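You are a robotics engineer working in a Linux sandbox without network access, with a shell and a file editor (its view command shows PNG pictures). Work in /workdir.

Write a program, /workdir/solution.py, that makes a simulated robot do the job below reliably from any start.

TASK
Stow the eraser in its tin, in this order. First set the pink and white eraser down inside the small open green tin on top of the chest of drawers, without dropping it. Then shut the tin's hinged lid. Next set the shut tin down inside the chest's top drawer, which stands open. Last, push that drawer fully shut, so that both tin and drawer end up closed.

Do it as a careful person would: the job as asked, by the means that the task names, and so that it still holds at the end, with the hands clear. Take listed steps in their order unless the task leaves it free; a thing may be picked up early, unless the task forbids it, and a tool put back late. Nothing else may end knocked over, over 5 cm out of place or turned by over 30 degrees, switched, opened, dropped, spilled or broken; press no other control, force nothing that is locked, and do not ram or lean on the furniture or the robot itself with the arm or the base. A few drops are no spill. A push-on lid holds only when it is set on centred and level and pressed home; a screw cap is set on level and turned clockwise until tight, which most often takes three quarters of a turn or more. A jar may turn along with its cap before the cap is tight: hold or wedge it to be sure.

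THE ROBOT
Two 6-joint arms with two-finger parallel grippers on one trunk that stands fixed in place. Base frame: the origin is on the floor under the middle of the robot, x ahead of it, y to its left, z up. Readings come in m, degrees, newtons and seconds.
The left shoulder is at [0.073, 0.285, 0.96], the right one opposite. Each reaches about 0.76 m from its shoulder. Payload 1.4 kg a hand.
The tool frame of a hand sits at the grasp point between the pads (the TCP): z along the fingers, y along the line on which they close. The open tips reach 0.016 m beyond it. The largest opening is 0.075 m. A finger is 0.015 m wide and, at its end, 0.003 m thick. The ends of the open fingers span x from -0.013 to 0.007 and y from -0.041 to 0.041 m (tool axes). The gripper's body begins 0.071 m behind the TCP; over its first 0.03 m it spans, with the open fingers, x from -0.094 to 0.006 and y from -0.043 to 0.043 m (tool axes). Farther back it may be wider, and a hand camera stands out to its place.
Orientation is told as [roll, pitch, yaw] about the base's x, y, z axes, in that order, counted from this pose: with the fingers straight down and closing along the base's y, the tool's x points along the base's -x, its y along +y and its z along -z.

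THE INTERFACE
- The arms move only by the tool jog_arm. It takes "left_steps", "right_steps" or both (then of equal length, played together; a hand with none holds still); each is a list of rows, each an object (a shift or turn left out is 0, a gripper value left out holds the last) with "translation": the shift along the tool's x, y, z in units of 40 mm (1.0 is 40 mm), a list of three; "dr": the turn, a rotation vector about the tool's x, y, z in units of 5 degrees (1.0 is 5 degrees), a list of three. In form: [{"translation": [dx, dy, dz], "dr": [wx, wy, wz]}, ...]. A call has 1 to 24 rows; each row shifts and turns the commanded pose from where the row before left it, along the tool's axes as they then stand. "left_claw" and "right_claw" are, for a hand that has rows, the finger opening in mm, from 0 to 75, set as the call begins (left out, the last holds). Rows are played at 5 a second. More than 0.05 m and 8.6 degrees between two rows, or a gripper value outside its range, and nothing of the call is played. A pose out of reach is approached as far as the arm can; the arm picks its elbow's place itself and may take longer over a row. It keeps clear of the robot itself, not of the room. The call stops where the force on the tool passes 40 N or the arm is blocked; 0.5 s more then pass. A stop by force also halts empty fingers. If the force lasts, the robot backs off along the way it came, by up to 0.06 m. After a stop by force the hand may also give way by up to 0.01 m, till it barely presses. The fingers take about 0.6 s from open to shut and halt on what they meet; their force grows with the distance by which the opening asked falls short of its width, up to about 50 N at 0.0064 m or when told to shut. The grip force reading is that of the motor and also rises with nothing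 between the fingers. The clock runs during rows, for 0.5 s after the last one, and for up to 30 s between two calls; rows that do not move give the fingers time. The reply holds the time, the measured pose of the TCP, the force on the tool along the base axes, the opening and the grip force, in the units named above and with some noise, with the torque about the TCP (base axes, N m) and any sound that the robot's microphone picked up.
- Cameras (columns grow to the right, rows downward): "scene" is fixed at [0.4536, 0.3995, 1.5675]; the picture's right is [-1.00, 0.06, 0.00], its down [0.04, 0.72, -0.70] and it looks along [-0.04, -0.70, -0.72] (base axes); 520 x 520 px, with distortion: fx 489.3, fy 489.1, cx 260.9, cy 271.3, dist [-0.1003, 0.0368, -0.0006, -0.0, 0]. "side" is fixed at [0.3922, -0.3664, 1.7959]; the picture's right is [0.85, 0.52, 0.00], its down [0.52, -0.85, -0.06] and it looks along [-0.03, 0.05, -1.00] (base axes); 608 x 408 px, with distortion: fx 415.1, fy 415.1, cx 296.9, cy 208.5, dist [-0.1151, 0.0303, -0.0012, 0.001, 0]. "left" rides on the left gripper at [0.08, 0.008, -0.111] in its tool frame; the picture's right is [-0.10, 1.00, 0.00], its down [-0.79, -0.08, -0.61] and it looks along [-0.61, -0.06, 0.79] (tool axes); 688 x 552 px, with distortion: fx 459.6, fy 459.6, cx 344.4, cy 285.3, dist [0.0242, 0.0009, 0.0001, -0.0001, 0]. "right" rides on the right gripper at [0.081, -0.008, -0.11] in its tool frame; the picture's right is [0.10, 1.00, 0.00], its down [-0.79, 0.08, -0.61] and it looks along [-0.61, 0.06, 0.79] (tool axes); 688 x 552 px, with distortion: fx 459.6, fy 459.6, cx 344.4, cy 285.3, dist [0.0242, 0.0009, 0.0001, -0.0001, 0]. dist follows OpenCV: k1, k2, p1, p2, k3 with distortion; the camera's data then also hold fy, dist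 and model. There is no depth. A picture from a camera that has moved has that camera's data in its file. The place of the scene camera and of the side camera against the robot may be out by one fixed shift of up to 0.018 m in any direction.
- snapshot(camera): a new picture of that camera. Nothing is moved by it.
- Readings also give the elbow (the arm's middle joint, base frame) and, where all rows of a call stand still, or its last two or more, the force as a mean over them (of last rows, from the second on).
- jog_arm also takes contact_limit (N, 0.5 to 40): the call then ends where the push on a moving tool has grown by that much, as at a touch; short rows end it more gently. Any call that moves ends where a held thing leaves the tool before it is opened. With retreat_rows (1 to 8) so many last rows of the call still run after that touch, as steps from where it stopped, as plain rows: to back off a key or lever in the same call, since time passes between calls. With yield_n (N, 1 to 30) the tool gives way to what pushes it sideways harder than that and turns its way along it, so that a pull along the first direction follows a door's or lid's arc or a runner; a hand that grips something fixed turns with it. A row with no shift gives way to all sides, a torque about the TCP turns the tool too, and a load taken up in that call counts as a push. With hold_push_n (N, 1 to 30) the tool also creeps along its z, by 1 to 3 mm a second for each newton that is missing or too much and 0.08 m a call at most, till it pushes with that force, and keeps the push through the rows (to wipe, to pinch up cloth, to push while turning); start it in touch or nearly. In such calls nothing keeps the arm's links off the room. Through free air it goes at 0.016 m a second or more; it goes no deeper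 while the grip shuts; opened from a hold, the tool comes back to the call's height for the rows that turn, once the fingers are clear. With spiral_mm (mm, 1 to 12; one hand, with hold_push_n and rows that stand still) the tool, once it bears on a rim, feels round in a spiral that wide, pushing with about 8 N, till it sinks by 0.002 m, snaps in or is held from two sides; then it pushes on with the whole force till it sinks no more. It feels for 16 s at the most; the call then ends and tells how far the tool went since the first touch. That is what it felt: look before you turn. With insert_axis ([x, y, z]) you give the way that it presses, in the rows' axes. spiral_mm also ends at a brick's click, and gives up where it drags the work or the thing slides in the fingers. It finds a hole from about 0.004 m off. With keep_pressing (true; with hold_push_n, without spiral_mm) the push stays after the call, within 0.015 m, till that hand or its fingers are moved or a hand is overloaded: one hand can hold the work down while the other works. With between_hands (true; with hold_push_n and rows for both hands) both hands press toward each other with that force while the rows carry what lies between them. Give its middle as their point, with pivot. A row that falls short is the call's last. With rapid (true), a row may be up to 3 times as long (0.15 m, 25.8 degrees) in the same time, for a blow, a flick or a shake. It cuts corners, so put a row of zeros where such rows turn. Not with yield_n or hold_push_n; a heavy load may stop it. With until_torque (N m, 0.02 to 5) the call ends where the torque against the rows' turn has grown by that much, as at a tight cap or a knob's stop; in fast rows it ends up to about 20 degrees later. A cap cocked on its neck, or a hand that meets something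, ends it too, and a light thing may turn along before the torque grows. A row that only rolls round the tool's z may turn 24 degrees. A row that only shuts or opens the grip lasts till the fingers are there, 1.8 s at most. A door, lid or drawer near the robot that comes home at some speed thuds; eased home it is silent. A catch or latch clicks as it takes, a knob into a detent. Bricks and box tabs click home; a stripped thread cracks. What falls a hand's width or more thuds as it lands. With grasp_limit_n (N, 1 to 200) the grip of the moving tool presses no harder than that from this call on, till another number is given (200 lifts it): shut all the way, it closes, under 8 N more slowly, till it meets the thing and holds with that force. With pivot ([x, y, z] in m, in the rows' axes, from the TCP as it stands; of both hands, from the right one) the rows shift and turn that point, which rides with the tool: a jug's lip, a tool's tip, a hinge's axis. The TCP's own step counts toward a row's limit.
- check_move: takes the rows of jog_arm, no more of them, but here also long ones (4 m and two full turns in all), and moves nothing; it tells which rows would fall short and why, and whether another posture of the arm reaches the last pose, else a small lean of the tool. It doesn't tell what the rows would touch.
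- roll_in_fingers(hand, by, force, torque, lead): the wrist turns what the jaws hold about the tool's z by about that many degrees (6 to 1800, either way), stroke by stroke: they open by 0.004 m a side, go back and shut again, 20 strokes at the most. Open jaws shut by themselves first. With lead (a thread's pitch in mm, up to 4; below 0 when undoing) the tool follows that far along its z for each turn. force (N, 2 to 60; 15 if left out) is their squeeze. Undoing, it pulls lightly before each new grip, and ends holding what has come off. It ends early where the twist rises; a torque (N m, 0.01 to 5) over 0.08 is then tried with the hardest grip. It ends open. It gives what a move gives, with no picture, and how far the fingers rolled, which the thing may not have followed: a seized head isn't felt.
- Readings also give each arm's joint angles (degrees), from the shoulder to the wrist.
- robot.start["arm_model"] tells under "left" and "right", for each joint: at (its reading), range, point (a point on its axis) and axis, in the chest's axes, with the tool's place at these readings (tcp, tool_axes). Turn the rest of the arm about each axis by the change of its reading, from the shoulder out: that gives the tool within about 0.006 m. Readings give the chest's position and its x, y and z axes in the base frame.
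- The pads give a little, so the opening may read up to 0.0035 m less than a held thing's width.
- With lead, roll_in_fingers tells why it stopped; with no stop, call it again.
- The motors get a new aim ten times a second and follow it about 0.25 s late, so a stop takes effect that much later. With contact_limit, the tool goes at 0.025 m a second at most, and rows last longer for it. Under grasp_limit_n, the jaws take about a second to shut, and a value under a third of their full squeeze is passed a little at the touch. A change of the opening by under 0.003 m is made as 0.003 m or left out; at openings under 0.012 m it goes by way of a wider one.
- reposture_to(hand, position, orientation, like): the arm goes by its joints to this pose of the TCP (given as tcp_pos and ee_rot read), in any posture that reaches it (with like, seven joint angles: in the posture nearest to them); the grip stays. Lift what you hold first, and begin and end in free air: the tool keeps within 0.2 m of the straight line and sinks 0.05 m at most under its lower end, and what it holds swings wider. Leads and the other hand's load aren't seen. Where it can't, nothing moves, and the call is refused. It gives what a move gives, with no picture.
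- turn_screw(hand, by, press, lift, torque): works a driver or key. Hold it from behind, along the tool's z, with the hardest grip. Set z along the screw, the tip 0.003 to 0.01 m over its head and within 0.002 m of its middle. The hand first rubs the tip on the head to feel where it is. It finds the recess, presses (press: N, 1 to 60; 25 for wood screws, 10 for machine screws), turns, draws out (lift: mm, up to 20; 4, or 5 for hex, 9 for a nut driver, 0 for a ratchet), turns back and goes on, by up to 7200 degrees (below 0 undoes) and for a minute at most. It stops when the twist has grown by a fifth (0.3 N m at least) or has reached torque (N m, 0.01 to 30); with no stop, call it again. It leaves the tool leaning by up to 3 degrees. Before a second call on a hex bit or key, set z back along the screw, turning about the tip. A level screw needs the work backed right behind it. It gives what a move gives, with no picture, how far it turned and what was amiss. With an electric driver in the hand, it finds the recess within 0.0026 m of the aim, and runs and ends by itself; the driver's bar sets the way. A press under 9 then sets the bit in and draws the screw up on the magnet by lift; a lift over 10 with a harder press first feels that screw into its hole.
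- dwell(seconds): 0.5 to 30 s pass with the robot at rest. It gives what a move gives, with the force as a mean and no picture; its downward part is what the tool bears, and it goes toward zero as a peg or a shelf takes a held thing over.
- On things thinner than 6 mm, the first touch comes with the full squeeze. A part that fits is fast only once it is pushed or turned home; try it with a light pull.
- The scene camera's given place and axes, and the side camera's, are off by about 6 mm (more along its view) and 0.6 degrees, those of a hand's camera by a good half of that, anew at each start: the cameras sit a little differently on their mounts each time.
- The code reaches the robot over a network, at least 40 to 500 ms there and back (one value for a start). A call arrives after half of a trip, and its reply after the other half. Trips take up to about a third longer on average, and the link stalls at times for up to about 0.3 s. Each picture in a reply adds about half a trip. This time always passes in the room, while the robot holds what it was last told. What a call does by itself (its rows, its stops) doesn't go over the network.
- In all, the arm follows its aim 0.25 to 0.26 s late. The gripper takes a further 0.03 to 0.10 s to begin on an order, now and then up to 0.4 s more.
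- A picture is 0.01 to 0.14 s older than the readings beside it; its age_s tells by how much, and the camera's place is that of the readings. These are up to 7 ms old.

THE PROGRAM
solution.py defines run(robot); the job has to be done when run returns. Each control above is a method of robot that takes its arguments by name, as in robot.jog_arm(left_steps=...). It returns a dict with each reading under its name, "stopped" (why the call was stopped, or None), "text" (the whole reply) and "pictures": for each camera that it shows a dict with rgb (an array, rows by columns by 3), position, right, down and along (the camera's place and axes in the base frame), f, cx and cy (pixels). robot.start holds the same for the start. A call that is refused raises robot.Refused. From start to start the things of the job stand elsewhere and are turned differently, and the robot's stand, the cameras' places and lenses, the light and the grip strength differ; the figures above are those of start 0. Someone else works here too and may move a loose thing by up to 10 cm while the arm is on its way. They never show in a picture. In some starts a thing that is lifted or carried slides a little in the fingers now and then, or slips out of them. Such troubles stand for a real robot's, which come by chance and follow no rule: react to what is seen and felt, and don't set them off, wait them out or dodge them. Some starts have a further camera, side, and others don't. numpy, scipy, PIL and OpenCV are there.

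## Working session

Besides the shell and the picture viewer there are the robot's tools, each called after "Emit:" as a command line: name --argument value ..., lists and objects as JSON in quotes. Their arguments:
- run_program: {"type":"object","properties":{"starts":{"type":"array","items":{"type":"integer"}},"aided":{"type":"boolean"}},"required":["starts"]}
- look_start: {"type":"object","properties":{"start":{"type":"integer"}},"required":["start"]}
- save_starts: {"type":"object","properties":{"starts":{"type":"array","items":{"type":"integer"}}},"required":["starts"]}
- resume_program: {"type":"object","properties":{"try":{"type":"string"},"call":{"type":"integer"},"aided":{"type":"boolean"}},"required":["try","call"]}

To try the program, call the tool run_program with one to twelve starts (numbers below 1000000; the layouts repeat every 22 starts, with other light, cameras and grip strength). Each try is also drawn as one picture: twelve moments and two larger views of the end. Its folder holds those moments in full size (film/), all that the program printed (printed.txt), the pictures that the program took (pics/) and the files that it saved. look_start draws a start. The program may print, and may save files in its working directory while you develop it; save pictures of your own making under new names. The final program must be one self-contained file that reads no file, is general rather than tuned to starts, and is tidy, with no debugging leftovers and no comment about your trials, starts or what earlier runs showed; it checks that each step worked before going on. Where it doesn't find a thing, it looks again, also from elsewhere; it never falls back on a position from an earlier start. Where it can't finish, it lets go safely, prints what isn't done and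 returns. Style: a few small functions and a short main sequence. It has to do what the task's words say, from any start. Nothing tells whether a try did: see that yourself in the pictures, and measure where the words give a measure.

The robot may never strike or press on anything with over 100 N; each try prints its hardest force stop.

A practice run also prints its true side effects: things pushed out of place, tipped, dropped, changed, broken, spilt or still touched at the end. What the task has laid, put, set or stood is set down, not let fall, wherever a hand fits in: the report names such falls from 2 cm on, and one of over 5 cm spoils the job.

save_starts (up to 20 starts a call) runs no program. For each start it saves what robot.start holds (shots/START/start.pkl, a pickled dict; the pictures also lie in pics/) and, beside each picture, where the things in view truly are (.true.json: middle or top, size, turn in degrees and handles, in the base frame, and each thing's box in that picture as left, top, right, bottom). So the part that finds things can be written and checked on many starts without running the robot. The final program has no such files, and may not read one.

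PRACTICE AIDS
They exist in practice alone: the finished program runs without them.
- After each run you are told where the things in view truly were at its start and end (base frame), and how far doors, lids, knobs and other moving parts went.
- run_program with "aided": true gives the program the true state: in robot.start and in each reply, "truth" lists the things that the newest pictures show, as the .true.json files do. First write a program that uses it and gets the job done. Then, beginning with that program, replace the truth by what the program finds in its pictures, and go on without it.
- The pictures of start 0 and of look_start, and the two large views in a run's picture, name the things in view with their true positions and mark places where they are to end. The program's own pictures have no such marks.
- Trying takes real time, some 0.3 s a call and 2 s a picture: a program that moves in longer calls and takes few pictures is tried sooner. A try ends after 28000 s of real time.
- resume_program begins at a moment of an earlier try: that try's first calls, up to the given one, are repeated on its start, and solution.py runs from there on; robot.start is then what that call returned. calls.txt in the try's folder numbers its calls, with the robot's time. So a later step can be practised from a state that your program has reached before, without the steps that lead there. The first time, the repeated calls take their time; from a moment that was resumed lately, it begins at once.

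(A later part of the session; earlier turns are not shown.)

Emit:
run_program --starts '[148,150,151,152,154,155,156,158,159,162,165,167]' --aided true

```text
start 148: the program ran to its end; ended at 167 s after 81 calls; force stops 0; side effects: none; picture: runs/019_start148/film.png
truly, at the start (base frame, m): eraser middle [0.438, -0.57, 0.806], turned -35.0 degrees; mint tin top [0.451, -0.431, 0.802], turned 74.0 degrees; mint tin lid middle [0.419, -0.416, 0.849], turned to 105.0 degrees (shut 0.0, open 105.0); mint tin middle [0.451, -0.431, 0.813], turned 64.0 degrees; top chest drawer inside top [0.5, -0.26, 0.653], turned -135.0 degrees; top chest drawer middle [0.458, -0.217, 0.679], slid to 0.17 (shut 0.0, open 0.343); face towel middle [0.636, -0.296, 0.803], its own corners [[0.841, -0.292, 0.803], [0.64, -0.1, 0.806], [0.44, -0.3, 0.803], [0.646, -0.491, 0.803]], 100% lying open; stapler middle [0.622, -0.552, 0.816], turned 145.0 degrees; stapler arm middle [0.621, -0.551, 0.841], turned to -0.0 degrees (shut 0.0, open 9.0); mug middle [0.502, -0.672, 0.847], turned 165.0 degrees
truly, at the end (base frame, m): eraser middle [0.469, -0.37, 0.663], turned 43.0 degrees; mint tin lid middle [0.47, -0.372, 0.683], turned to -0.0 degrees (shut 0.0, open 105.0); mint tin middle [0.47, -0.372, 0.666], turned 46.0 degrees; top chest drawer middle [0.578, -0.337, 0.679], slid to -0.0 (shut 0.0, open 0.343); face towel middle [0.636, -0.296, 0.803], its own corners [[0.841, -0.292, 0.803], [0.64, -0.1, 0.806], [0.44, -0.3, 0.803], [0.646, -0.491, 0.803]], 100% lying open; wash bowl middle [0.75, -0.064, 0.83], turned 135.0 degrees; hairbrush middle [0.756, -0.247, 0.673], turned -135.0 degrees; second chest drawer middle [0.577, -0.337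, 0.515], slid to 0.0 (shut 0.0, open 0.343); stapler middle [0.622, -0.552, 0.816], turned 145.0 degrees; stapler arm middle [0.621, -0.551, 0.841], turned to -0.0 degrees (shut 0.0, open 9.0)
truly, parts that move: mint tin lid turns from 0 (shut) to 105 (open) degrees: 105 at the start, -0 to 105 on the way, -0 at the end; top chest drawer slides from 0 (shut) to 343 (open) mm: 170 at the start, 0 to 170 on the way, -0 at the end; stapler arm turns from 0 (shut) to 9 (open) degrees: -0 at the start, -0 to -0 on the way, -0 at the end; second chest drawer slides from 0 (shut) to 343 (open) mm: 0 at the start, 0 to 0 on the way, 0 at the end; third chest drawer slides from 0 (shut) to 343 (open) mm: 0 at the start, 0 to 0 on the way, 0 at the end
Done: the eraser is in the shut tin, and the tin in the shut drawer.

start 150: the program ran to its end; ended at 179 s after 83 calls; force stops 0; side effects: none; picture: runs/019_start150/film.png
truly, at the start (base frame, m): eraser middle [0.276, -0.527, 0.806], turned 75.0 degrees; mint tin top [0.38, -0.479, 0.802], turned -98.0 degrees; mint tin lid middle [0.415, -0.491, 0.849], turned to 105.0 degrees (shut 0.0, open 105.0); mint tin middle [0.38, -0.479, 0.813], turned -108.0 degrees; top chest drawer inside top [0.5, -0.33, 0.653], turned -135.0 degrees; top chest drawer middle [0.458, -0.288, 0.679], slid to 0.17 (shut 0.0, open 0.343); mug middle [0.502, -0.742, 0.847], turned 165.0 degrees
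truly, at the end (base frame, m): eraser middle [0.505, -0.405, 0.663], turned -134.0 degrees; mint tin top [0.506, -0.404, 0.654], turned 56.0 degrees; mint tin lid middle [0.506, -0.404, 0.683], turned to -0.0 degrees (shut 0.0, open 105.0); mint tin middle [0.506, -0.404, 0.666], turned 46.0 degrees; top chest drawer middle [0.578, -0.408, 0.679], slid to -0.0 (shut 0.0, open 0.343); face towel middle [0.636, -0.367, 0.803], its own corners [[0.841, -0.362, 0.803], [0.64, -0.171, 0.806], [0.44, -0.371, 0.803], [0.646, -0.562, 0.803]], 100% lying open; wash bowl middle [0.75, -0.134, 0.83], turned 135.0 degrees; hairbrush middle [0.756, -0.318, 0.673], turned -135.0 degrees; stapler middle [0.622, -0.622, 0.816], turned 145.0 degrees; second chest drawer middle [0.577, -0.408, 0.515], slid to 0.0 (shut 0.0, open 0.343); stapler arm middle [0.621, -0.621, 0.841], turned to -0.0 degrees (shut 0.0, open 9.0)
truly, parts that move: mint tin lid turns from 0 (shut) to 105 (open) degrees: 105 at the start, -0 to 105 on the way, -0 at the end; top chest drawer slides from 0 (shut) to 343 (open) mm: 170 at the start, 0 to 170 on the way, -0 at the end; stapler arm turns from 0 (shut) to 9 (open) degrees: -0 at the start, -0 to -0 on the way, -0 at the end; second chest drawer slides from 0 (shut) to 343 (open) mm: 0 at the start, 0 to 0 on the way, 0 at the end; third chest drawer slides from 0 (shut) to 343 (open) mm: 0 at the start, 0 to 0 on the way, 0 at the end
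Done: the eraser is in the shut tin, and the tin in the shut drawer.

start 151: the program ran to its end; ended at 197 s after 79 calls; force stops 0; side effects: none; picture: runs/019_start151/film.png
truly, at the start (base frame, m): eraser middle [0.423, -0.593, 0.806], turned 20.0 degrees; mint tin top [0.395, -0.414, 0.802], turned -103.0 degrees; mint tin lid middle [0.429, -0.427, 0.849], turned to 105.0 degrees (shut 0.0, open 105.0); mint tin middle [0.395, -0.414, 0.813], turned -113.0 degrees; top chest drawer inside top [0.5, -0.26, 0.653], turned -135.0 degrees; top chest drawer middle [0.458, -0.217, 0.679], slid to 0.17 (shut 0.0, open 0.343); mug middle [0.502, -0.672, 0.847], turned 165.0 degrees
truly, at the end (base frame, m): eraser middle [0.468, -0.372, 0.663], turned 45.0 degrees; mint tin top [0.469, -0.372, 0.654], turned -125.0 degrees; mint tin lid middle [0.469, -0.372, 0.683], turned to -0.0 degrees (shut 0.0, open 105.0); mint tin middle [0.469, -0.372, 0.666], turned -135.0 degrees; top chest drawer middle [0.578, -0.337, 0.679], slid to -0.0 (shut 0.0, open 0.343); face towel middle [0.636, -0.296, 0.803], its own corners [[0.841, -0.292, 0.803], [0.64, -0.1, 0.806], [0.44, -0.3, 0.803], [0.646, -0.491, 0.803]], 100% lying open; wash bowl middle [0.75, -0.064, 0.83], turned 135.0 degrees; hairbrush middle [0.756, -0.247, 0.673], turned -135.0 degrees; stapler middle [0.622, -0.552, 0.816], turned 145.0 degrees; second chest drawer middle [0.577, -0.337, 0.515], slid to 0.0 (shut 0.0, open 0.343); stapler arm middle [0.621, -0.551, 0.841], turned to -0.0 degrees (shut 0.0, open 9.0)
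truly, parts that move: mint tin lid turns from 0 (shut) to 105 (open) degrees: 105 at the start, -0 to 105 on the way, -0 at the end; top chest drawer slides from 0 (shut) to 343 (open) mm: 170 at the start, 0 to 170 on the way, -0 at the end; stapler arm turns from 0 (shut) to 9 (open) degrees: -0 at the start, -0 to -0 on the way, -0 at the end; second chest drawer slides from 0 (shut) to 343 (open) mm: 0 at the start, 0 to 0 on the way, 0 at the end; third chest drawer slides from 0 (shut) to 343 (open) mm: 0 at the start, 0 to 0 on the way, 0 at the end
Done: the eraser is in the shut tin, and the tin in the shut drawer.

start 152: the program ran to its end; ended at 160 s after 75 calls; force stops 0; side effects: none; picture: runs/019_start152/film.png
truly, at the start (base frame, m): eraser middle [0.346, -0.651, 0.806], turned -96.0 degrees; mint tin top [0.486, -0.568, 0.802], turned 59.0 degrees; mint tin lid middle [0.459, -0.544, 0.849], turned to 105.0 degrees (shut 0.0, open 105.0); mint tin middle [0.486, -0.568, 0.813], turned 49.0 degrees; top chest drawer inside top [0.571, -0.401, 0.653], turned -135.0 degrees; top chest drawer middle [0.528, -0.359, 0.679], slid to 0.17 (shut 0.0, open 0.343)
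truly, at the end (base frame, m): eraser middle [0.541, -0.513, 0.663], turned -135.0 degrees; mint tin lid middle [0.54, -0.513, 0.683], turned to -0.0 degrees (shut 0.0, open 105.0); mint tin middle [0.54, -0.513, 0.666], turned 45.0 degrees; top chest drawer middle [0.649, -0.479, 0.679], slid to -0.0 (shut 0.0, open 0.343); face towel middle [0.707, -0.438, 0.803], its own corners [[0.912, -0.433, 0.803], [0.711, -0.241, 0.806], [0.51, -0.441, 0.803], [0.716, -0.633, 0.803]], 100% lying open; wash bowl middle [0.82, -0.205, 0.83], turned 135.0 degrees; hairbrush middle [0.827, -0.388, 0.673], turned -135.0 degrees; stapler middle [0.693, -0.693, 0.816], turned 145.0 degrees; second chest drawer middle [0.648, -0.478, 0.515], slid to 0.0 (shut 0.0, open 0.343); stapler arm middle [0.692, -0.692, 0.841], turned to -0.0 degrees (shut 0.0, open 9.0)
truly, parts that move: mint tin lid turns from 0 (shut) to 105 (open) degrees: 105 at the start, -0 to 105 on the way, -0 at the end; top chest drawer slides from 0 (shut) to 343 (open) mm: 170 at the start, 0 to 170 on the way, -0 at the end; stapler arm turns from 0 (shut) to 9 (open) degrees: -0 at the start, -0 to -0 on the way, -0 at the end; second chest drawer slides from 0 (shut) to 343 (open) mm: 0 at the start, 0 to 0 on the way, 0 at the end; third chest drawer slides from 0 (shut) to 343 (open) mm: 0 at the start, 0 to 0 on the way, 0 at the end
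Done: the eraser is in the shut tin, and the tin in the shut drawer.

start 154: the program ran to its end; ended at 176 s after 82 calls; force stops 0; side effects: none; picture: runs/019_start154/film.png
truly, at the start (base frame, m): eraser middle [0.369, -0.628, 0.806], turned 113.0 degrees; mint tin top [0.468, -0.501, 0.802], turned 14.0 degrees; mint tin lid middle [0.465, -0.465, 0.849], turned to 105.0 degrees (shut 0.0, open 105.0); mint tin middle [0.468, -0.501, 0.813], turned 4.0 degrees; top chest drawer inside top [0.5, -0.26, 0.653], turned -135.0 degrees; top chest drawer middle [0.458, -0.217, 0.679], slid to 0.17 (shut 0.0, open 0.343); face towel middle [0.636, -0.296, 0.803], its own corners [[0.841, -0.292, 0.803], [0.64, -0.1, 0.806], [0.44, -0.3, 0.803], [0.646, -0.491, 0.803]], 100% lying open; stapler middle [0.622, -0.552, 0.816], turned 145.0 degrees; stapler arm middle [0.621, -0.551, 0.841], turned to -0.0 degrees (shut 0.0, open 9.0); mug middle [0.502, -0.672, 0.847], turned 165.0 degrees
truly, at the end (base frame, m): eraser middle [0.47, -0.372, 0.663], turned -136.0 degrees; mint tin top [0.47, -0.372, 0.654], turned 55.0 degrees; mint tin lid middle [0.47, -0.372, 0.683], turned to -0.0 degrees (shut 0.0, open 105.0); mint tin middle [0.47, -0.372, 0.666], turned 45.0 degrees; top chest drawer middle [0.578, -0.337, 0.679], slid to -0.0 (shut 0.0, open 0.343); face towel middle [0.636, -0.296, 0.803], its own corners [[0.841, -0.292, 0.803], [0.64, -0.1, 0.806], [0.44, -0.3, 0.803], [0.646, -0.491, 0.803]], 100% lying open; wash bowl middle [0.75, -0.064, 0.83], turned 135.0 degrees; hairbrush middle [0.756, -0.247, 0.673], turned -135.0 degrees; stapler middle [0.622, -0.552, 0.816], turned 145.0 degrees; second chest drawer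 middle [0.577, -0.337, 0.515], slid to 0.0 (shut 0.0, open 0.343); stapler arm middle [0.621, -0.551, 0.841], turned to -0.0 degrees (shut 0.0, open 9.0)
truly, parts that move: mint tin lid turns from 0 (shut) to 105 (open) degrees: 105 at the start, -0 to 105 on the way, -0 at the end; top chest drawer slides from 0 (shut) to 343 (open) mm: 170 at the start, 0 to 170 on the way, -0 at the end; stapler arm turns from 0 (shut) to 9 (open) degrees: -0 at the start, -0 to -0 on the way, -0 at the end; second chest drawer slides from 0 (shut) to 343 (open) mm: 0 at the start, 0 to 0 on the way, 0 at the end; third chest drawer slides from 0 (shut) to 343 (open) mm: 0 at the start, 0 to 0 on the way, 0 at the end
Done: the eraser is in the shut tin, and the tin in the shut drawer.

start 155: the program ran to its end; ended at 215 s after 111 calls; force stops 0; side effects: none; picture: runs/019_start155/film.png
truly, at the start (base frame, m): eraser middle [0.622, -0.345, 0.806], turned -56.0 degrees; mint tin top [0.533, -0.24, 0.802], turned 176.0 degrees; mint tin lid middle [0.524, -0.275, 0.849], turned to 105.0 degrees (shut 0.0, open 105.0); mint tin middle [0.533, -0.24, 0.813], turned 166.0 degrees; top chest drawer inside top [0.537, -0.03, 0.653], turned -90.0 degrees; top chest drawer middle [0.477, -0.03, 0.679], slid to 0.17 (shut 0.0, open 0.343); face towel middle [0.66, 0.04, 0.803], its own corners [[0.801, 0.188, 0.803], [0.524, 0.182, 0.806], [0.523, -0.101, 0.803], [0.804, -0.091, 0.803]], 100% lying open; hairbrush middle [0.538, 0.16, 0.673], turned -90.0 degrees; wash bowl middle [0.575, 0.285, 0.83], turned 180.0 degrees
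truly, at the end (base frame, m): mint tin top [0.605, -0.124, 0.654], turned 100.0 degrees; mint tin lid middle [0.605, -0.124, 0.683], turned to -0.0 degrees (shut 0.0, open 105.0); mint tin middle [0.605, -0.124, 0.666], turned 90.0 degrees; top chest drawer middle [0.647, -0.03, 0.679], slid to -0.0 (shut 0.0, open 0.343); face towel middle [0.66, 0.04, 0.803], its own corners [[0.801, 0.188, 0.803], [0.524, 0.182, 0.806], [0.523, -0.101, 0.803], [0.804, -0.091, 0.803]], 100% lying open; wash bowl middle [0.575, 0.285, 0.83], turned 180.0 degrees; hairbrush middle [0.709, 0.16, 0.673], turned -90.0 degrees; second chest drawer middle [0.647, -0.03, 0.515], slid to 0.0 (shut 0.0, open 0.343); stapler middle [0.83, -0.15, 0.816], turned -170.0 degrees; stapler arm middle [0.829, -0.151, 0.841], turned to -0.0 degrees (shut 0.0, open 9.0); sponge middle [0.791, 0.447, 1.066]; paint box middle [0.81, 0.25, 0.808], turned -90.0 degrees
truly, parts that move: mint tin lid turns from 0 (shut) to 105 (open) degrees: 105 at the start, -0 to 105 on the way, -0 at the end; top chest drawer slides from 0 (shut) to 343 (open) mm: 170 at the start, 0 to 170 on the way, -0 at the end; stapler arm turns from 0 (shut) to 9 (open) degrees: -0 at the start, -0 to -0 on the way, -0 at the end; second chest drawer slides from 0 (shut) to 343 (open) mm: 0 at the start, 0 to 0 on the way, 0 at the end; third chest drawer slides from 0 (shut) to 343 (open) mm: 0 at the start, 0 to 0 on the way, 0 at the end
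Done: the eraser is in the shut tin, and the tin in the shut drawer.

start 156: the program ran to its end; ended at 162 s after 77 calls; force stops 0; side effects: none; picture: runs/019_start156/film.png
truly, at the start (base frame, m): eraser middle [0.368, -0.706, 0.806], turned 171.0 degrees; mint tin top [0.429, -0.55, 0.802], turned -9.0 degrees; mint tin lid middle [0.44, -0.516, 0.849], turned to 105.0 degrees (shut 0.0, open 105.0); mint tin middle [0.429, -0.55, 0.813], turned -19.0 degrees; top chest drawer inside top [0.5, -0.33, 0.653], turned -135.0 degrees; top chest drawer middle [0.458, -0.288, 0.679], slid to 0.17 (shut 0.0, open 0.343); mug middle [0.502, -0.742, 0.847], turned 165.0 degrees
truly, at the end (base frame, m): eraser middle [0.501, -0.409, 0.663], turned -136.0 degrees; mint tin top [0.504, -0.409, 0.654], turned 55.0 degrees; mint tin lid middle [0.504, -0.409, 0.683], turned to -0.0 degrees (shut 0.0, open 105.0); mint tin middle [0.504, -0.409, 0.666], turned 45.0 degrees; top chest drawer middle [0.578, -0.408, 0.679], slid to -0.0 (shut 0.0, open 0.343); face towel middle [0.636, -0.367, 0.803], its own corners [[0.841, -0.362, 0.803], [0.64, -0.171, 0.806], [0.44, -0.371, 0.803], [0.646, -0.562, 0.803]], 100% lying open; wash bowl middle [0.75, -0.134, 0.83], turned 135.0 degrees; hairbrush middle [0.756, -0.318, 0.673], turned -135.0 degrees; stapler middle [0.622, -0.622, 0.816], turned 145.0 degrees; second chest drawer middle [0.577, -0.408, 0.515], slid to 0.0 (shut 0.0, open 0.343); stapler arm middle [0.621, -0.621, 0.841], turned to -0.0 degrees (shut 0.0, open 9.0)
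truly, parts that move: mint tin lid turns from 0 (shut) to 105 (open) degrees: 105 at the start, -0 to 105 on the way, -0 at the end; top chest drawer slides from 0 (shut) to 343 (open) mm: 170 at the start, 0 to 170 on the way, -0 at the end; stapler arm turns from 0 (shut) to 9 (open) degrees: -0 at the start, -0 to -0 on the way, -0 at the end; second chest drawer slides from 0 (shut) to 343 (open) mm: 0 at the start, 0 to 0 on the way, 0 at the end; third chest drawer slides from 0 (shut) to 343 (open) mm: 0 at the start, 0 to 0 on the way, 0 at the end
Done: the eraser is in the shut tin, and the tin in the shut drawer.

start 158: the program ran to its end; ended at 175 s after 82 calls; force stops 0; side effects: none; picture: runs/019_start158/film.png
truly, at the start (base frame, m): eraser middle [0.464, -0.478, 0.806], turned 16.0 degrees; mint tin top [0.578, -0.429, 0.802], turned -30.0 degrees; mint tin lid middle [0.602, -0.401, 0.849], turned to 105.0 degrees (shut 0.0, open 105.0); mint tin middle [0.578, -0.429, 0.813], turned -40.0 degrees; top chest drawer inside top [0.571, -0.26, 0.653], turned -135.0 degrees; top chest drawer middle [0.528, -0.217, 0.679], slid to 0.17 (shut 0.0, open 0.343)
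truly, at the end (base frame, m): eraser middle [0.534, -0.373, 0.663], turned 45.0 degrees; mint tin top [0.536, -0.375, 0.654], turned 56.0 degrees; mint tin lid middle [0.536, -0.375, 0.683], turned to -0.0 degrees (shut 0.0, open 105.0); mint tin middle [0.536, -0.375, 0.666], turned 46.0 degrees; top chest drawer middle [0.649, -0.337, 0.679], slid to -0.0 (shut 0.0, open 0.343); face towel middle [0.707, -0.296, 0.803], its own corners [[0.912, -0.292, 0.803], [0.711, -0.1, 0.806], [0.51, -0.3, 0.803], [0.716, -0.491, 0.803]], 100% lying open; wash bowl middle [0.82, -0.064, 0.83], turned 135.0 degrees; hairbrush middle [0.827, -0.247, 0.673], turned -135.0 degrees; stapler middle [0.693, -0.552, 0.816], turned 145.0 degrees; second chest drawer middle [0.648, -0.337, 0.515], slid to 0.0 (shut 0.0, open 0.343); stapler arm middle [0.692, -0.551, 0.841], turned to -0.0 degrees (shut 0.0, open 9.0)
truly, parts that move: mint tin lid turns from 0 (shut) to 105 (open) degrees: 105 at the start, -0 to 105 on the way, -0 at the end; top chest drawer slides from 0 (shut) to 343 (open) mm: 170 at the start, 0 to 170 on the way, -0 at the end; stapler arm turns from 0 (shut) to 9 (open) degrees: -0 at the start, -0 to -0 on the way, -0 at the end; second chest drawer slides from 0 (shut) to 343 (open) mm: 0 at the start, 0 to 0 on the way, 0 at the end; third chest drawer slides from 0 (shut) to 343 (open) mm: 0 at the start, 0 to 0 on the way, 0 at the end
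Done: the eraser is in the shut tin, and the tin in the shut drawer.

start 159: the program ran to its end; ended at 182 s after 86 calls; force stops 0; side effects: none; picture: runs/019_start159/film.png
truly, at the start (base frame, m): eraser middle [0.272, -0.674, 0.806], turned -82.0 degrees; mint tin top [0.233, -0.501, 0.802], turned 80.0 degrees; mint tin lid middle [0.2, -0.488, 0.849], turned to 105.0 degrees (shut 0.0, open 105.0); mint tin middle [0.233, -0.501, 0.813], turned 70.0 degrees; top chest drawer inside top [0.429, -0.33, 0.653], turned -135.0 degrees; top chest drawer middle [0.387, -0.288, 0.679], slid to 0.17 (shut 0.0, open 0.343); mug middle [0.431, -0.742, 0.847], turned 165.0 degrees; stapler arm middle [0.55, -0.621, 0.841], turned to -0.0 degrees (shut 0.0, open 9.0); stapler middle [0.552, -0.622, 0.816], turned 145.0 degrees
truly, at the end (base frame, m): eraser middle [0.434, -0.406, 0.663], turned 44.0 degrees; mint tin top [0.434, -0.406, 0.654], turned -125.0 degrees; mint tin lid middle [0.434, -0.406, 0.683], turned to -0.0 degrees (shut 0.0, open 105.0); mint tin middle [0.434, -0.406, 0.666], turned -135.0 degrees; top chest drawer middle [0.507, -0.408, 0.679], slid to -0.0 (shut 0.0, open 0.343); face towel middle [0.566, -0.367, 0.803], its own corners [[0.771, -0.362, 0.803], [0.57, -0.171, 0.806], [0.369, -0.371, 0.803], [0.575, -0.562, 0.803]], 100% lying open; wash bowl middle [0.679, -0.134, 0.83], turned 135.0 degrees; hairbrush middle [0.686, -0.318, 0.673], turned -135.0 degrees; second chest drawer middle [0.507, -0.408, 0.515], slid to 0.0 (shut 0.0, open 0.343); stapler middle [0.552, -0.622, 0.816], turned 145.0 degrees; paint box middle [0.82, -0.325, 0.808], turned -135.0 degrees; stapler arm middle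 [0.55, -0.621, 0.841], turned to -0.0 degrees (shut 0.0, open 9.0)
truly, parts that move: mint tin lid turns from 0 (shut) to 105 (open) degrees: 105 at the start, -0 to 105 on the way, -0 at the end; top chest drawer slides from 0 (shut) to 343 (open) mm: 170 at the start, 0 to 170 on the way, -0 at the end; stapler arm turns from 0 (shut) to 9 (open) degrees: -0 at the start, -0 to -0 on the way, -0 at the end; second chest drawer slides from 0 (shut) to 343 (open) mm: 0 at the start, 0 to 0 on the way, 0 at the end
Done: the eraser is in the shut tin, and the tin in the shut drawer.

start 162: the program ran to its end; ended at 179 s after 82 calls; force stops 0; side effects: none; picture: runs/019_start162/film.png
truly, at the start (base frame, m): eraser middle [0.539, -0.257, 0.806], turned 49.0 degrees; mint tin top [0.533, -0.143, 0.802], turned 173.0 degrees; mint tin lid middle [0.522, -0.178, 0.849], turned to 105.0 degrees (shut 0.0, open 105.0); mint tin middle [0.533, -0.143, 0.813], turned 163.0 degrees; top chest drawer inside top [0.537, -0.03, 0.653], turned -90.0 degrees; top chest drawer middle [0.477, -0.03, 0.679], slid to 0.17 (shut 0.0, open 0.343); wash bowl middle [0.575, 0.285, 0.83], turned 180.0 degrees; hairbrush middle [0.538, 0.16, 0.673], turned -90.0 degrees; face towel middle [0.66, 0.04, 0.803], its own corners [[0.801, 0.188, 0.803], [0.524, 0.182, 0.806], [0.523, -0.101, 0.803], [0.804, -0.091, 0.803]], 100% lying open
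truly, at the end (base frame, m): eraser middle [0.596, -0.127, 0.663], turned 91.0 degrees; mint tin lid middle [0.597, -0.13, 0.683], turned to -0.0 degrees (shut 0.0, open 105.0); mint tin middle [0.597, -0.13, 0.666], turned -90.0 degrees; top chest drawer middle [0.647, -0.03, 0.679], slid to -0.0 (shut 0.0, open 0.343); face towel middle [0.66, 0.04, 0.803], its own corners [[0.801, 0.188, 0.803], [0.523, 0.18, 0.806], [0.524, -0.103, 0.803], [0.804, -0.091, 0.803]], 100% lying open; wash bowl middle [0.575, 0.285, 0.83], turned 180.0 degrees; hairbrush middle [0.709, 0.16, 0.673], turned -90.0 degrees; stapler middle [0.83, -0.15, 0.816], turned -170.0 degrees; second chest drawer middle [0.647, -0.03, 0.515], slid to 0.0 (shut 0.0, open 0.343); stapler arm middle [0.829, -0.151, 0.841], turned to -0.0 degrees (shut 0.0, open 9.0)
truly, parts that move: mint tin lid turns from 0 (shut) to 105 (open) degrees: 105 at the start, -0 to 105 on the way, -0 at the end; top chest drawer slides from 0 (shut) to 343 (open) mm: 170 at the start, 0 to 170 on the way, -0 at the end; stapler arm turns from 0 (shut) to 9 (open) degrees: -0 at the start, -0 to -0 on the way, -0 at the end; second chest drawer slides from 0 (shut) to 343 (open) mm: 0 at the start, 0 to 0 on the way, 0 at the end; third chest drawer slides from 0 (shut) to 343 (open) mm: 0 at the start, 0 to 0 on the way, 0 at the end
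Done: the eraser is in the shut tin, and the tin in the shut drawer.

start 165: the program ran to its end; ended at 169 s after 82 calls; force stops 0; side effects: none; picture: runs/019_start165/film.png
truly, at the start (base frame, m): eraser middle [0.28, -0.628, 0.806], turned -147.0 degrees; mint tin top [0.487, -0.489, 0.802], turned 174.0 degrees; mint tin lid middle [0.477, -0.523, 0.849], turned to 105.0 degrees (shut 0.0, open 105.0); mint tin middle [0.487, -0.489, 0.813], turned 164.0 degrees; top chest drawer inside top [0.5, -0.33, 0.653], turned -135.0 degrees; top chest drawer middle [0.458, -0.288, 0.679], slid to 0.17 (shut 0.0, open 0.343); mug middle [0.502, -0.742, 0.847], turned 165.0 degrees
truly, at the end (base frame, m): eraser middle [0.474, -0.438, 0.663], turned 45.0 degrees; mint tin lid middle [0.472, -0.441, 0.683], turned to -0.0 degrees (shut 0.0, open 105.0); mint tin middle [0.472, -0.441, 0.666], turned -135.0 degrees; top chest drawer middle [0.578, -0.408, 0.679], slid to -0.0 (shut 0.0, open 0.343); face towel middle [0.636, -0.367, 0.803], its own corners [[0.841, -0.362, 0.803], [0.64, -0.171, 0.806], [0.44, -0.371, 0.803], [0.646, -0.562, 0.803]], 100% lying open; wash bowl middle [0.75, -0.134, 0.83], turned 135.0 degrees; hairbrush middle [0.756, -0.318, 0.673], turned -135.0 degrees; stapler middle [0.622, -0.622, 0.816], turned 145.0 degrees; second chest drawer middle [0.577, -0.408, 0.515], slid to 0.0 (shut 0.0, open 0.343); stapler arm middle [0.621, -0.621, 0.841], turned to -0.0 degrees (shut 0.0, open 9.0)
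truly, parts that move: mint tin lid turns from 0 (shut) to 105 (open) degrees: 105 at the start, -0 to 105 on the way, -0 at the end; top chest drawer slides from 0 (shut) to 343 (open) mm: 170 at the start, 0 to 170 on the way, -0 at the end; stapler arm turns from 0 (shut) to 9 (open) degrees: -0 at the start, -0 to -0 on the way, -0 at the end; second chest drawer slides from 0 (shut) to 343 (open) mm: 0 at the start, 0 to 0 on the way, 0 at the end; third chest drawer slides from 0 (shut) to 343 (open) mm: 0 at the start, 0 to 0 on the way, 0 at the end
Done: the eraser is in the shut tin, and the tin in the shut drawer.

start 167: the program ran to its end; ended at 188 s after 81 calls; force stops 0; side effects: none; picture: runs/019_start167/film.png
truly, at the start (base frame, m): eraser middle [0.342, -0.583, 0.806], turned 43.0 degrees; mint tin top [0.448, -0.613, 0.802], turned 95.0 degrees; mint tin lid middle [0.412, -0.61, 0.849], turned to 105.0 degrees (shut 0.0, open 105.0); mint tin middle [0.448, -0.613, 0.813], turned 85.0 degrees; top chest drawer inside top [0.5, -0.401, 0.653], turned -135.0 degrees; top chest drawer middle [0.458, -0.359, 0.679], slid to 0.17 (shut 0.0, open 0.343); face towel middle [0.636, -0.438, 0.803], its own corners [[0.841, -0.433, 0.803], [0.64, -0.241, 0.806], [0.44, -0.441, 0.803], [0.646, -0.633, 0.803]], 100% lying open
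truly, at the end (base frame, m): eraser middle [0.471, -0.511, 0.663], turned -132.0 degrees; mint tin lid middle [0.472, -0.511, 0.683], turned to -0.0 degrees (shut 0.0, open 105.0); mint tin middle [0.472, -0.511, 0.666], turned -135.0 degrees; top chest drawer middle [0.578, -0.479, 0.679], slid to -0.0 (shut 0.0, open 0.343); face towel middle [0.636, -0.438, 0.803], its own corners [[0.841, -0.433, 0.803], [0.64, -0.241, 0.806], [0.44, -0.441, 0.803], [0.646, -0.633, 0.803]], 100% lying open; wash bowl middle [0.75, -0.205, 0.83], turned 135.0 degrees; hairbrush middle [0.756, -0.388, 0.673], turned -135.0 degrees; stapler middle [0.622, -0.693, 0.816], turned 145.0 degrees; second chest drawer middle [0.577, -0.478, 0.515], slid to 0.0 (shut 0.0, open 0.343); stapler arm middle [0.621, -0.692, 0.841], turned to -0.0 degrees (shut 0.0, open 9.0)
truly, parts that move: mint tin lid turns from 0 (shut) to 105 (open) degrees: 105 at the start, -0 to 105 on the way, -0 at the end; top chest drawer slides from 0 (shut) to 343 (open) mm: 170 at the start, 0 to 170 on the way, -0 at the end; stapler arm turns from 0 (shut) to 9 (open) degrees: -0 at the start, -0 to -0 on the way, -0 at the end; third chest drawer slides from 0 (shut) to 343 (open) mm: 0 at the start, 0 to 0 on the way, 0 at the end; second chest drawer slides from 0 (shut) to 343 (open) mm: 0 at the start, 0 to 0 on the way, 0 at the end
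Done: the eraser is in the shut tin, and the tin in the shut drawer.
```

```bash
cd /workdir; ls; ls dev src; wc -l src/*.py; cat dev/mk.sh; cat dev/hook.py
```

```text
__pycache__
dev
pics
runs
shots
solution.py
src
start0
dev:
allc.py
base.py
crops.py
cs.py
dbg.py
ds.py
fing.py
fing2.py
fing3.py
fit.py
gt.pkl
gt.py
gt2.pkl
gt2.py
hook.py
jumps.py
k1.py
lag.py
lay.py
lg.py
m0.png
m1.png
m2.png
m3.png
mk.sh
mock.py
mont.py
ov.py
r1.txt
r2.txt
rect.py
replay.py
sol.py
src_011
src_v1
summ.py
t_c2.py
t_c3.py
t_chest.py
t_fixed.py
t_hand.py
t_mug.py
t_plan.py
tr.py
v.py

src:
a_geom.py
b_vision.py
c_match.py
d_scene.py
e_arm.py
f_plans.py
g_job.py
  176 src/a_geom.py
  122 src/b_vision.py
  121 src/c_match.py
  261 src/d_scene.py
  186 src/e_arm.py
  145 src/f_plans.py
  312 src/g_job.py
 1323 total
#!/bin/bash
cd /workdir; cat src/[a-z]_*.py > dev/sol.py; cat dev/sol.py dev/hook.py > solution.py; python -m py_compile solution.py


# ======== DEV HOOKS
import pickle as _pk, time as _t, traceback as _tb, sys as _sys
np.set_printoptions(precision=1, suppress=True, linewidth=220)
_NOSIDE = np.random.default_rng().random() < 0.4
_F = open('log.txt', 'w'); _N = [0]; _J = [None]; _REC = []; _TR = {}; _CASES = []
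_pi = Picture.__init__
def _pinit(self, c, d): _pi(self, c, d); self._data = d
Picture.__init__ = _pinit
def _log(*a): print(*a, file=_F, flush=True)
def _where(): return '>'.join(f.name for f in _tb.extract_stack()[:-2] if f.filename == _tb.extract_stack()[-1].filename and not f.name.startswith('_') and f.name not in ('run', '<module>', 'see_through', 'move', 'travel', 'approach', 'slide'))
def _draw(S, p, z=1):
    im = np.clip(p.rgb[..., ::-1] * 1.4 * (0.7 + 0.3 * p.clear[..., None]), 0, 255).astype(np.uint8)
    names = [n for n in SHAPES if n in S.known and not (n == S.held and p.camera in ROW)]; F = S.frames(p, S.mean, names)
    for n in names:
        for f, (_, b) in zip(F[n], parts(n, S[n])):
            L = carry(f, b.points)
            if L[:, 2].min() > .03: cv2.polylines(im, [cv2.convexHull(np.int32(p.pixels(L) * 8))], True, (255, 255, 0) if n in TRACKED else (255, 0, 255), 1, cv2.LINE_AA, 3)
    for n, (part, pts, inw, found) in getattr(S, 'debug', {}).items():
        for b in found: cv2.circle(im, tuple(np.int32(b * 8)), 8, (0, 0, 255), -1, cv2.LINE_AA, 3)
    return im
def _fmt(v): return '[%.1f %.1f %.1f|%.1f %.1f %.1f|%.1f]' % (*(v[:3] * 1e3), *v[3:])
def _state(S):
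    import copy; A = S.arm
    return copy.deepcopy(dict(mean=S.mean, cov=S.cov, known=S.known, shut_away=S.shut_away, held=S.held, arm=A and dict(hand=A.hand, q=A.q, width=A.width, mount=A.mount)))
_upd = Scene.update
def _update(self, p, *a, **k):
    self.debug = {}; self.fit = {}; self.costs = []; t = _t.time(); st = _state(self); r = _upd(self, p, *a, **k); _N[0] += 1
    _CASES.append(dict(n=_N[0], cam=p.camera, data=p._data, truth=_TR.get(id(p._data)), trusted=a[0] if a else set(), state=st, after=self.mean.copy()))
    cv2.imwrite('o%02d.jpg' % _N[0], _draw(self, p))
    _log('PIC', _N[0], p.camera, _where(), '%.1fs' % (_t.time() - t), 'seen', ''.join(sorted(x[0] for x in self.seen)), 'steady', ''.join(sorted(x[0] for x in self.steady)), self.costs, ' '.join(f'{n[0]}{v[1]}/{v[0]}' for n, v in self.fit.items()), ' '.join(f'{n[0]}{v:.2f}' for n, v in self.scores.items()))
    _log('     tin', _fmt(self['tin']), 'er', _fmt(self['eraser']), 'open %.4f' % self['chest'][6], 'dq', self['joints'][:6], 'mt', self['mount'][:3] * 1e3, 'vw', self['view'][:3] * 1e3)
    return r
Scene.update = _update
_fol = Arm.follow
def _follow(self, w, *a, **k):
    r = _fol(self, w, *a, **k); S = _J[0].scene
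    if len(w) and S.arm is self:
        C = inv(S.frame('chest')); e = (C @ self.tool)[:3, 3] - (C @ links(self.hand, w[-1])[-1])[:3, 3]; T = S.tool()
        _log('MOV', _where(), 't%.0f' % self.clock, 'STOP' if r else 'ok', 'at', T[:3, 3] * 1e3, unpose(T @ DOWN)[3:], 'err', e * 1e3, 'F', C[:3, :3] @ self.force, 'w %.1f' % (self.width * 1e3), 'q', self.q.round(), 'b', self.bias)
    return r
Arm.follow = _follow
_rd = Arm.read
def _read(self, r):
    _rd(self, r); self.clock = r['clock']
    if r.get('stopped'): _log('   STOPPED', r['stopped'])
    for l in r.get('text', '').split('\n'):
        if any(k in l.lower() for k in ('sound', 'heard', 'click', 'thud', 'short')): _log('   TEXT', l[:200])
Arm.read = _read
_gr = Arm.grip
def _grip(self, *a, **k):
    c = self.claw; r = _gr(self, *a, **k)
    if c != self.claw: _log('GRIP', _where(), '%.1f' % self.claw, 'w %.1f' % (self.width * 1e3))
    return r
Arm.grip = _grip
_fc = find_chest
def find_chest(pics, yaws):
    t = _t.time(); r = _fc(pics, yaws); S = _J[0].scene
    _log('CHEST', [p.camera for p in pics], _fmt(r * [1, 1, 1, 1, 1, 1, 1e3]), 'diff', _fmt((r - S['chest']) * [1, 1, 1, 1, 1, 1, 1e3]), '%.1fs' % (_t.time() - t))
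    return r
_ji = Job.__init__
def _jinit(self, robot): _J[0] = self; _ji(self, robot)
Job.__init__ = _jinit
class _Robot:
    def __init__(s, r):
        s._r = r; s.start = dict(r.start); s.Refused = r.Refused; _REC.append(('start', {}, r.start))
        if _NOSIDE: s.start['pictures'] = {k: v for k, v in r.start['pictures'].items() if k != 'side'}
    def __getattr__(s, n):
        def f(**k):
            r = getattr(s._r, n)(**k); _REC.append((n, k, r)); S = _J[0].scene
            if n == 'snapshot': _TR[id(r['pictures'][k['camera']])] = r.get('truth')
            if n == 'snapshot' and 'truth' in r and 'chest' in S.known:
                tr = r['truth']; tr = tr.get('things', tr) if isinstance(tr, dict) else tr
                _log('  TRUE', *[f"{t['name']}: {t.get('centre')} yaw {t.get('yaw')} tilt {t.get('tilt')};" if 'now' not in t else f"{t['name']}: {t['now']};" for t in tr if 'top' not in t and 'towel' not in t['name']])
            return r
        return f
_run = run
def run(robot):
    try: _run(_Robot(robot))
    except Exception: _log(_tb.format_exc()); print(_tb.format_exc()[-600:])
    finally: _pk.dump(_CASES, open('cases.pkl', 'wb'))
```

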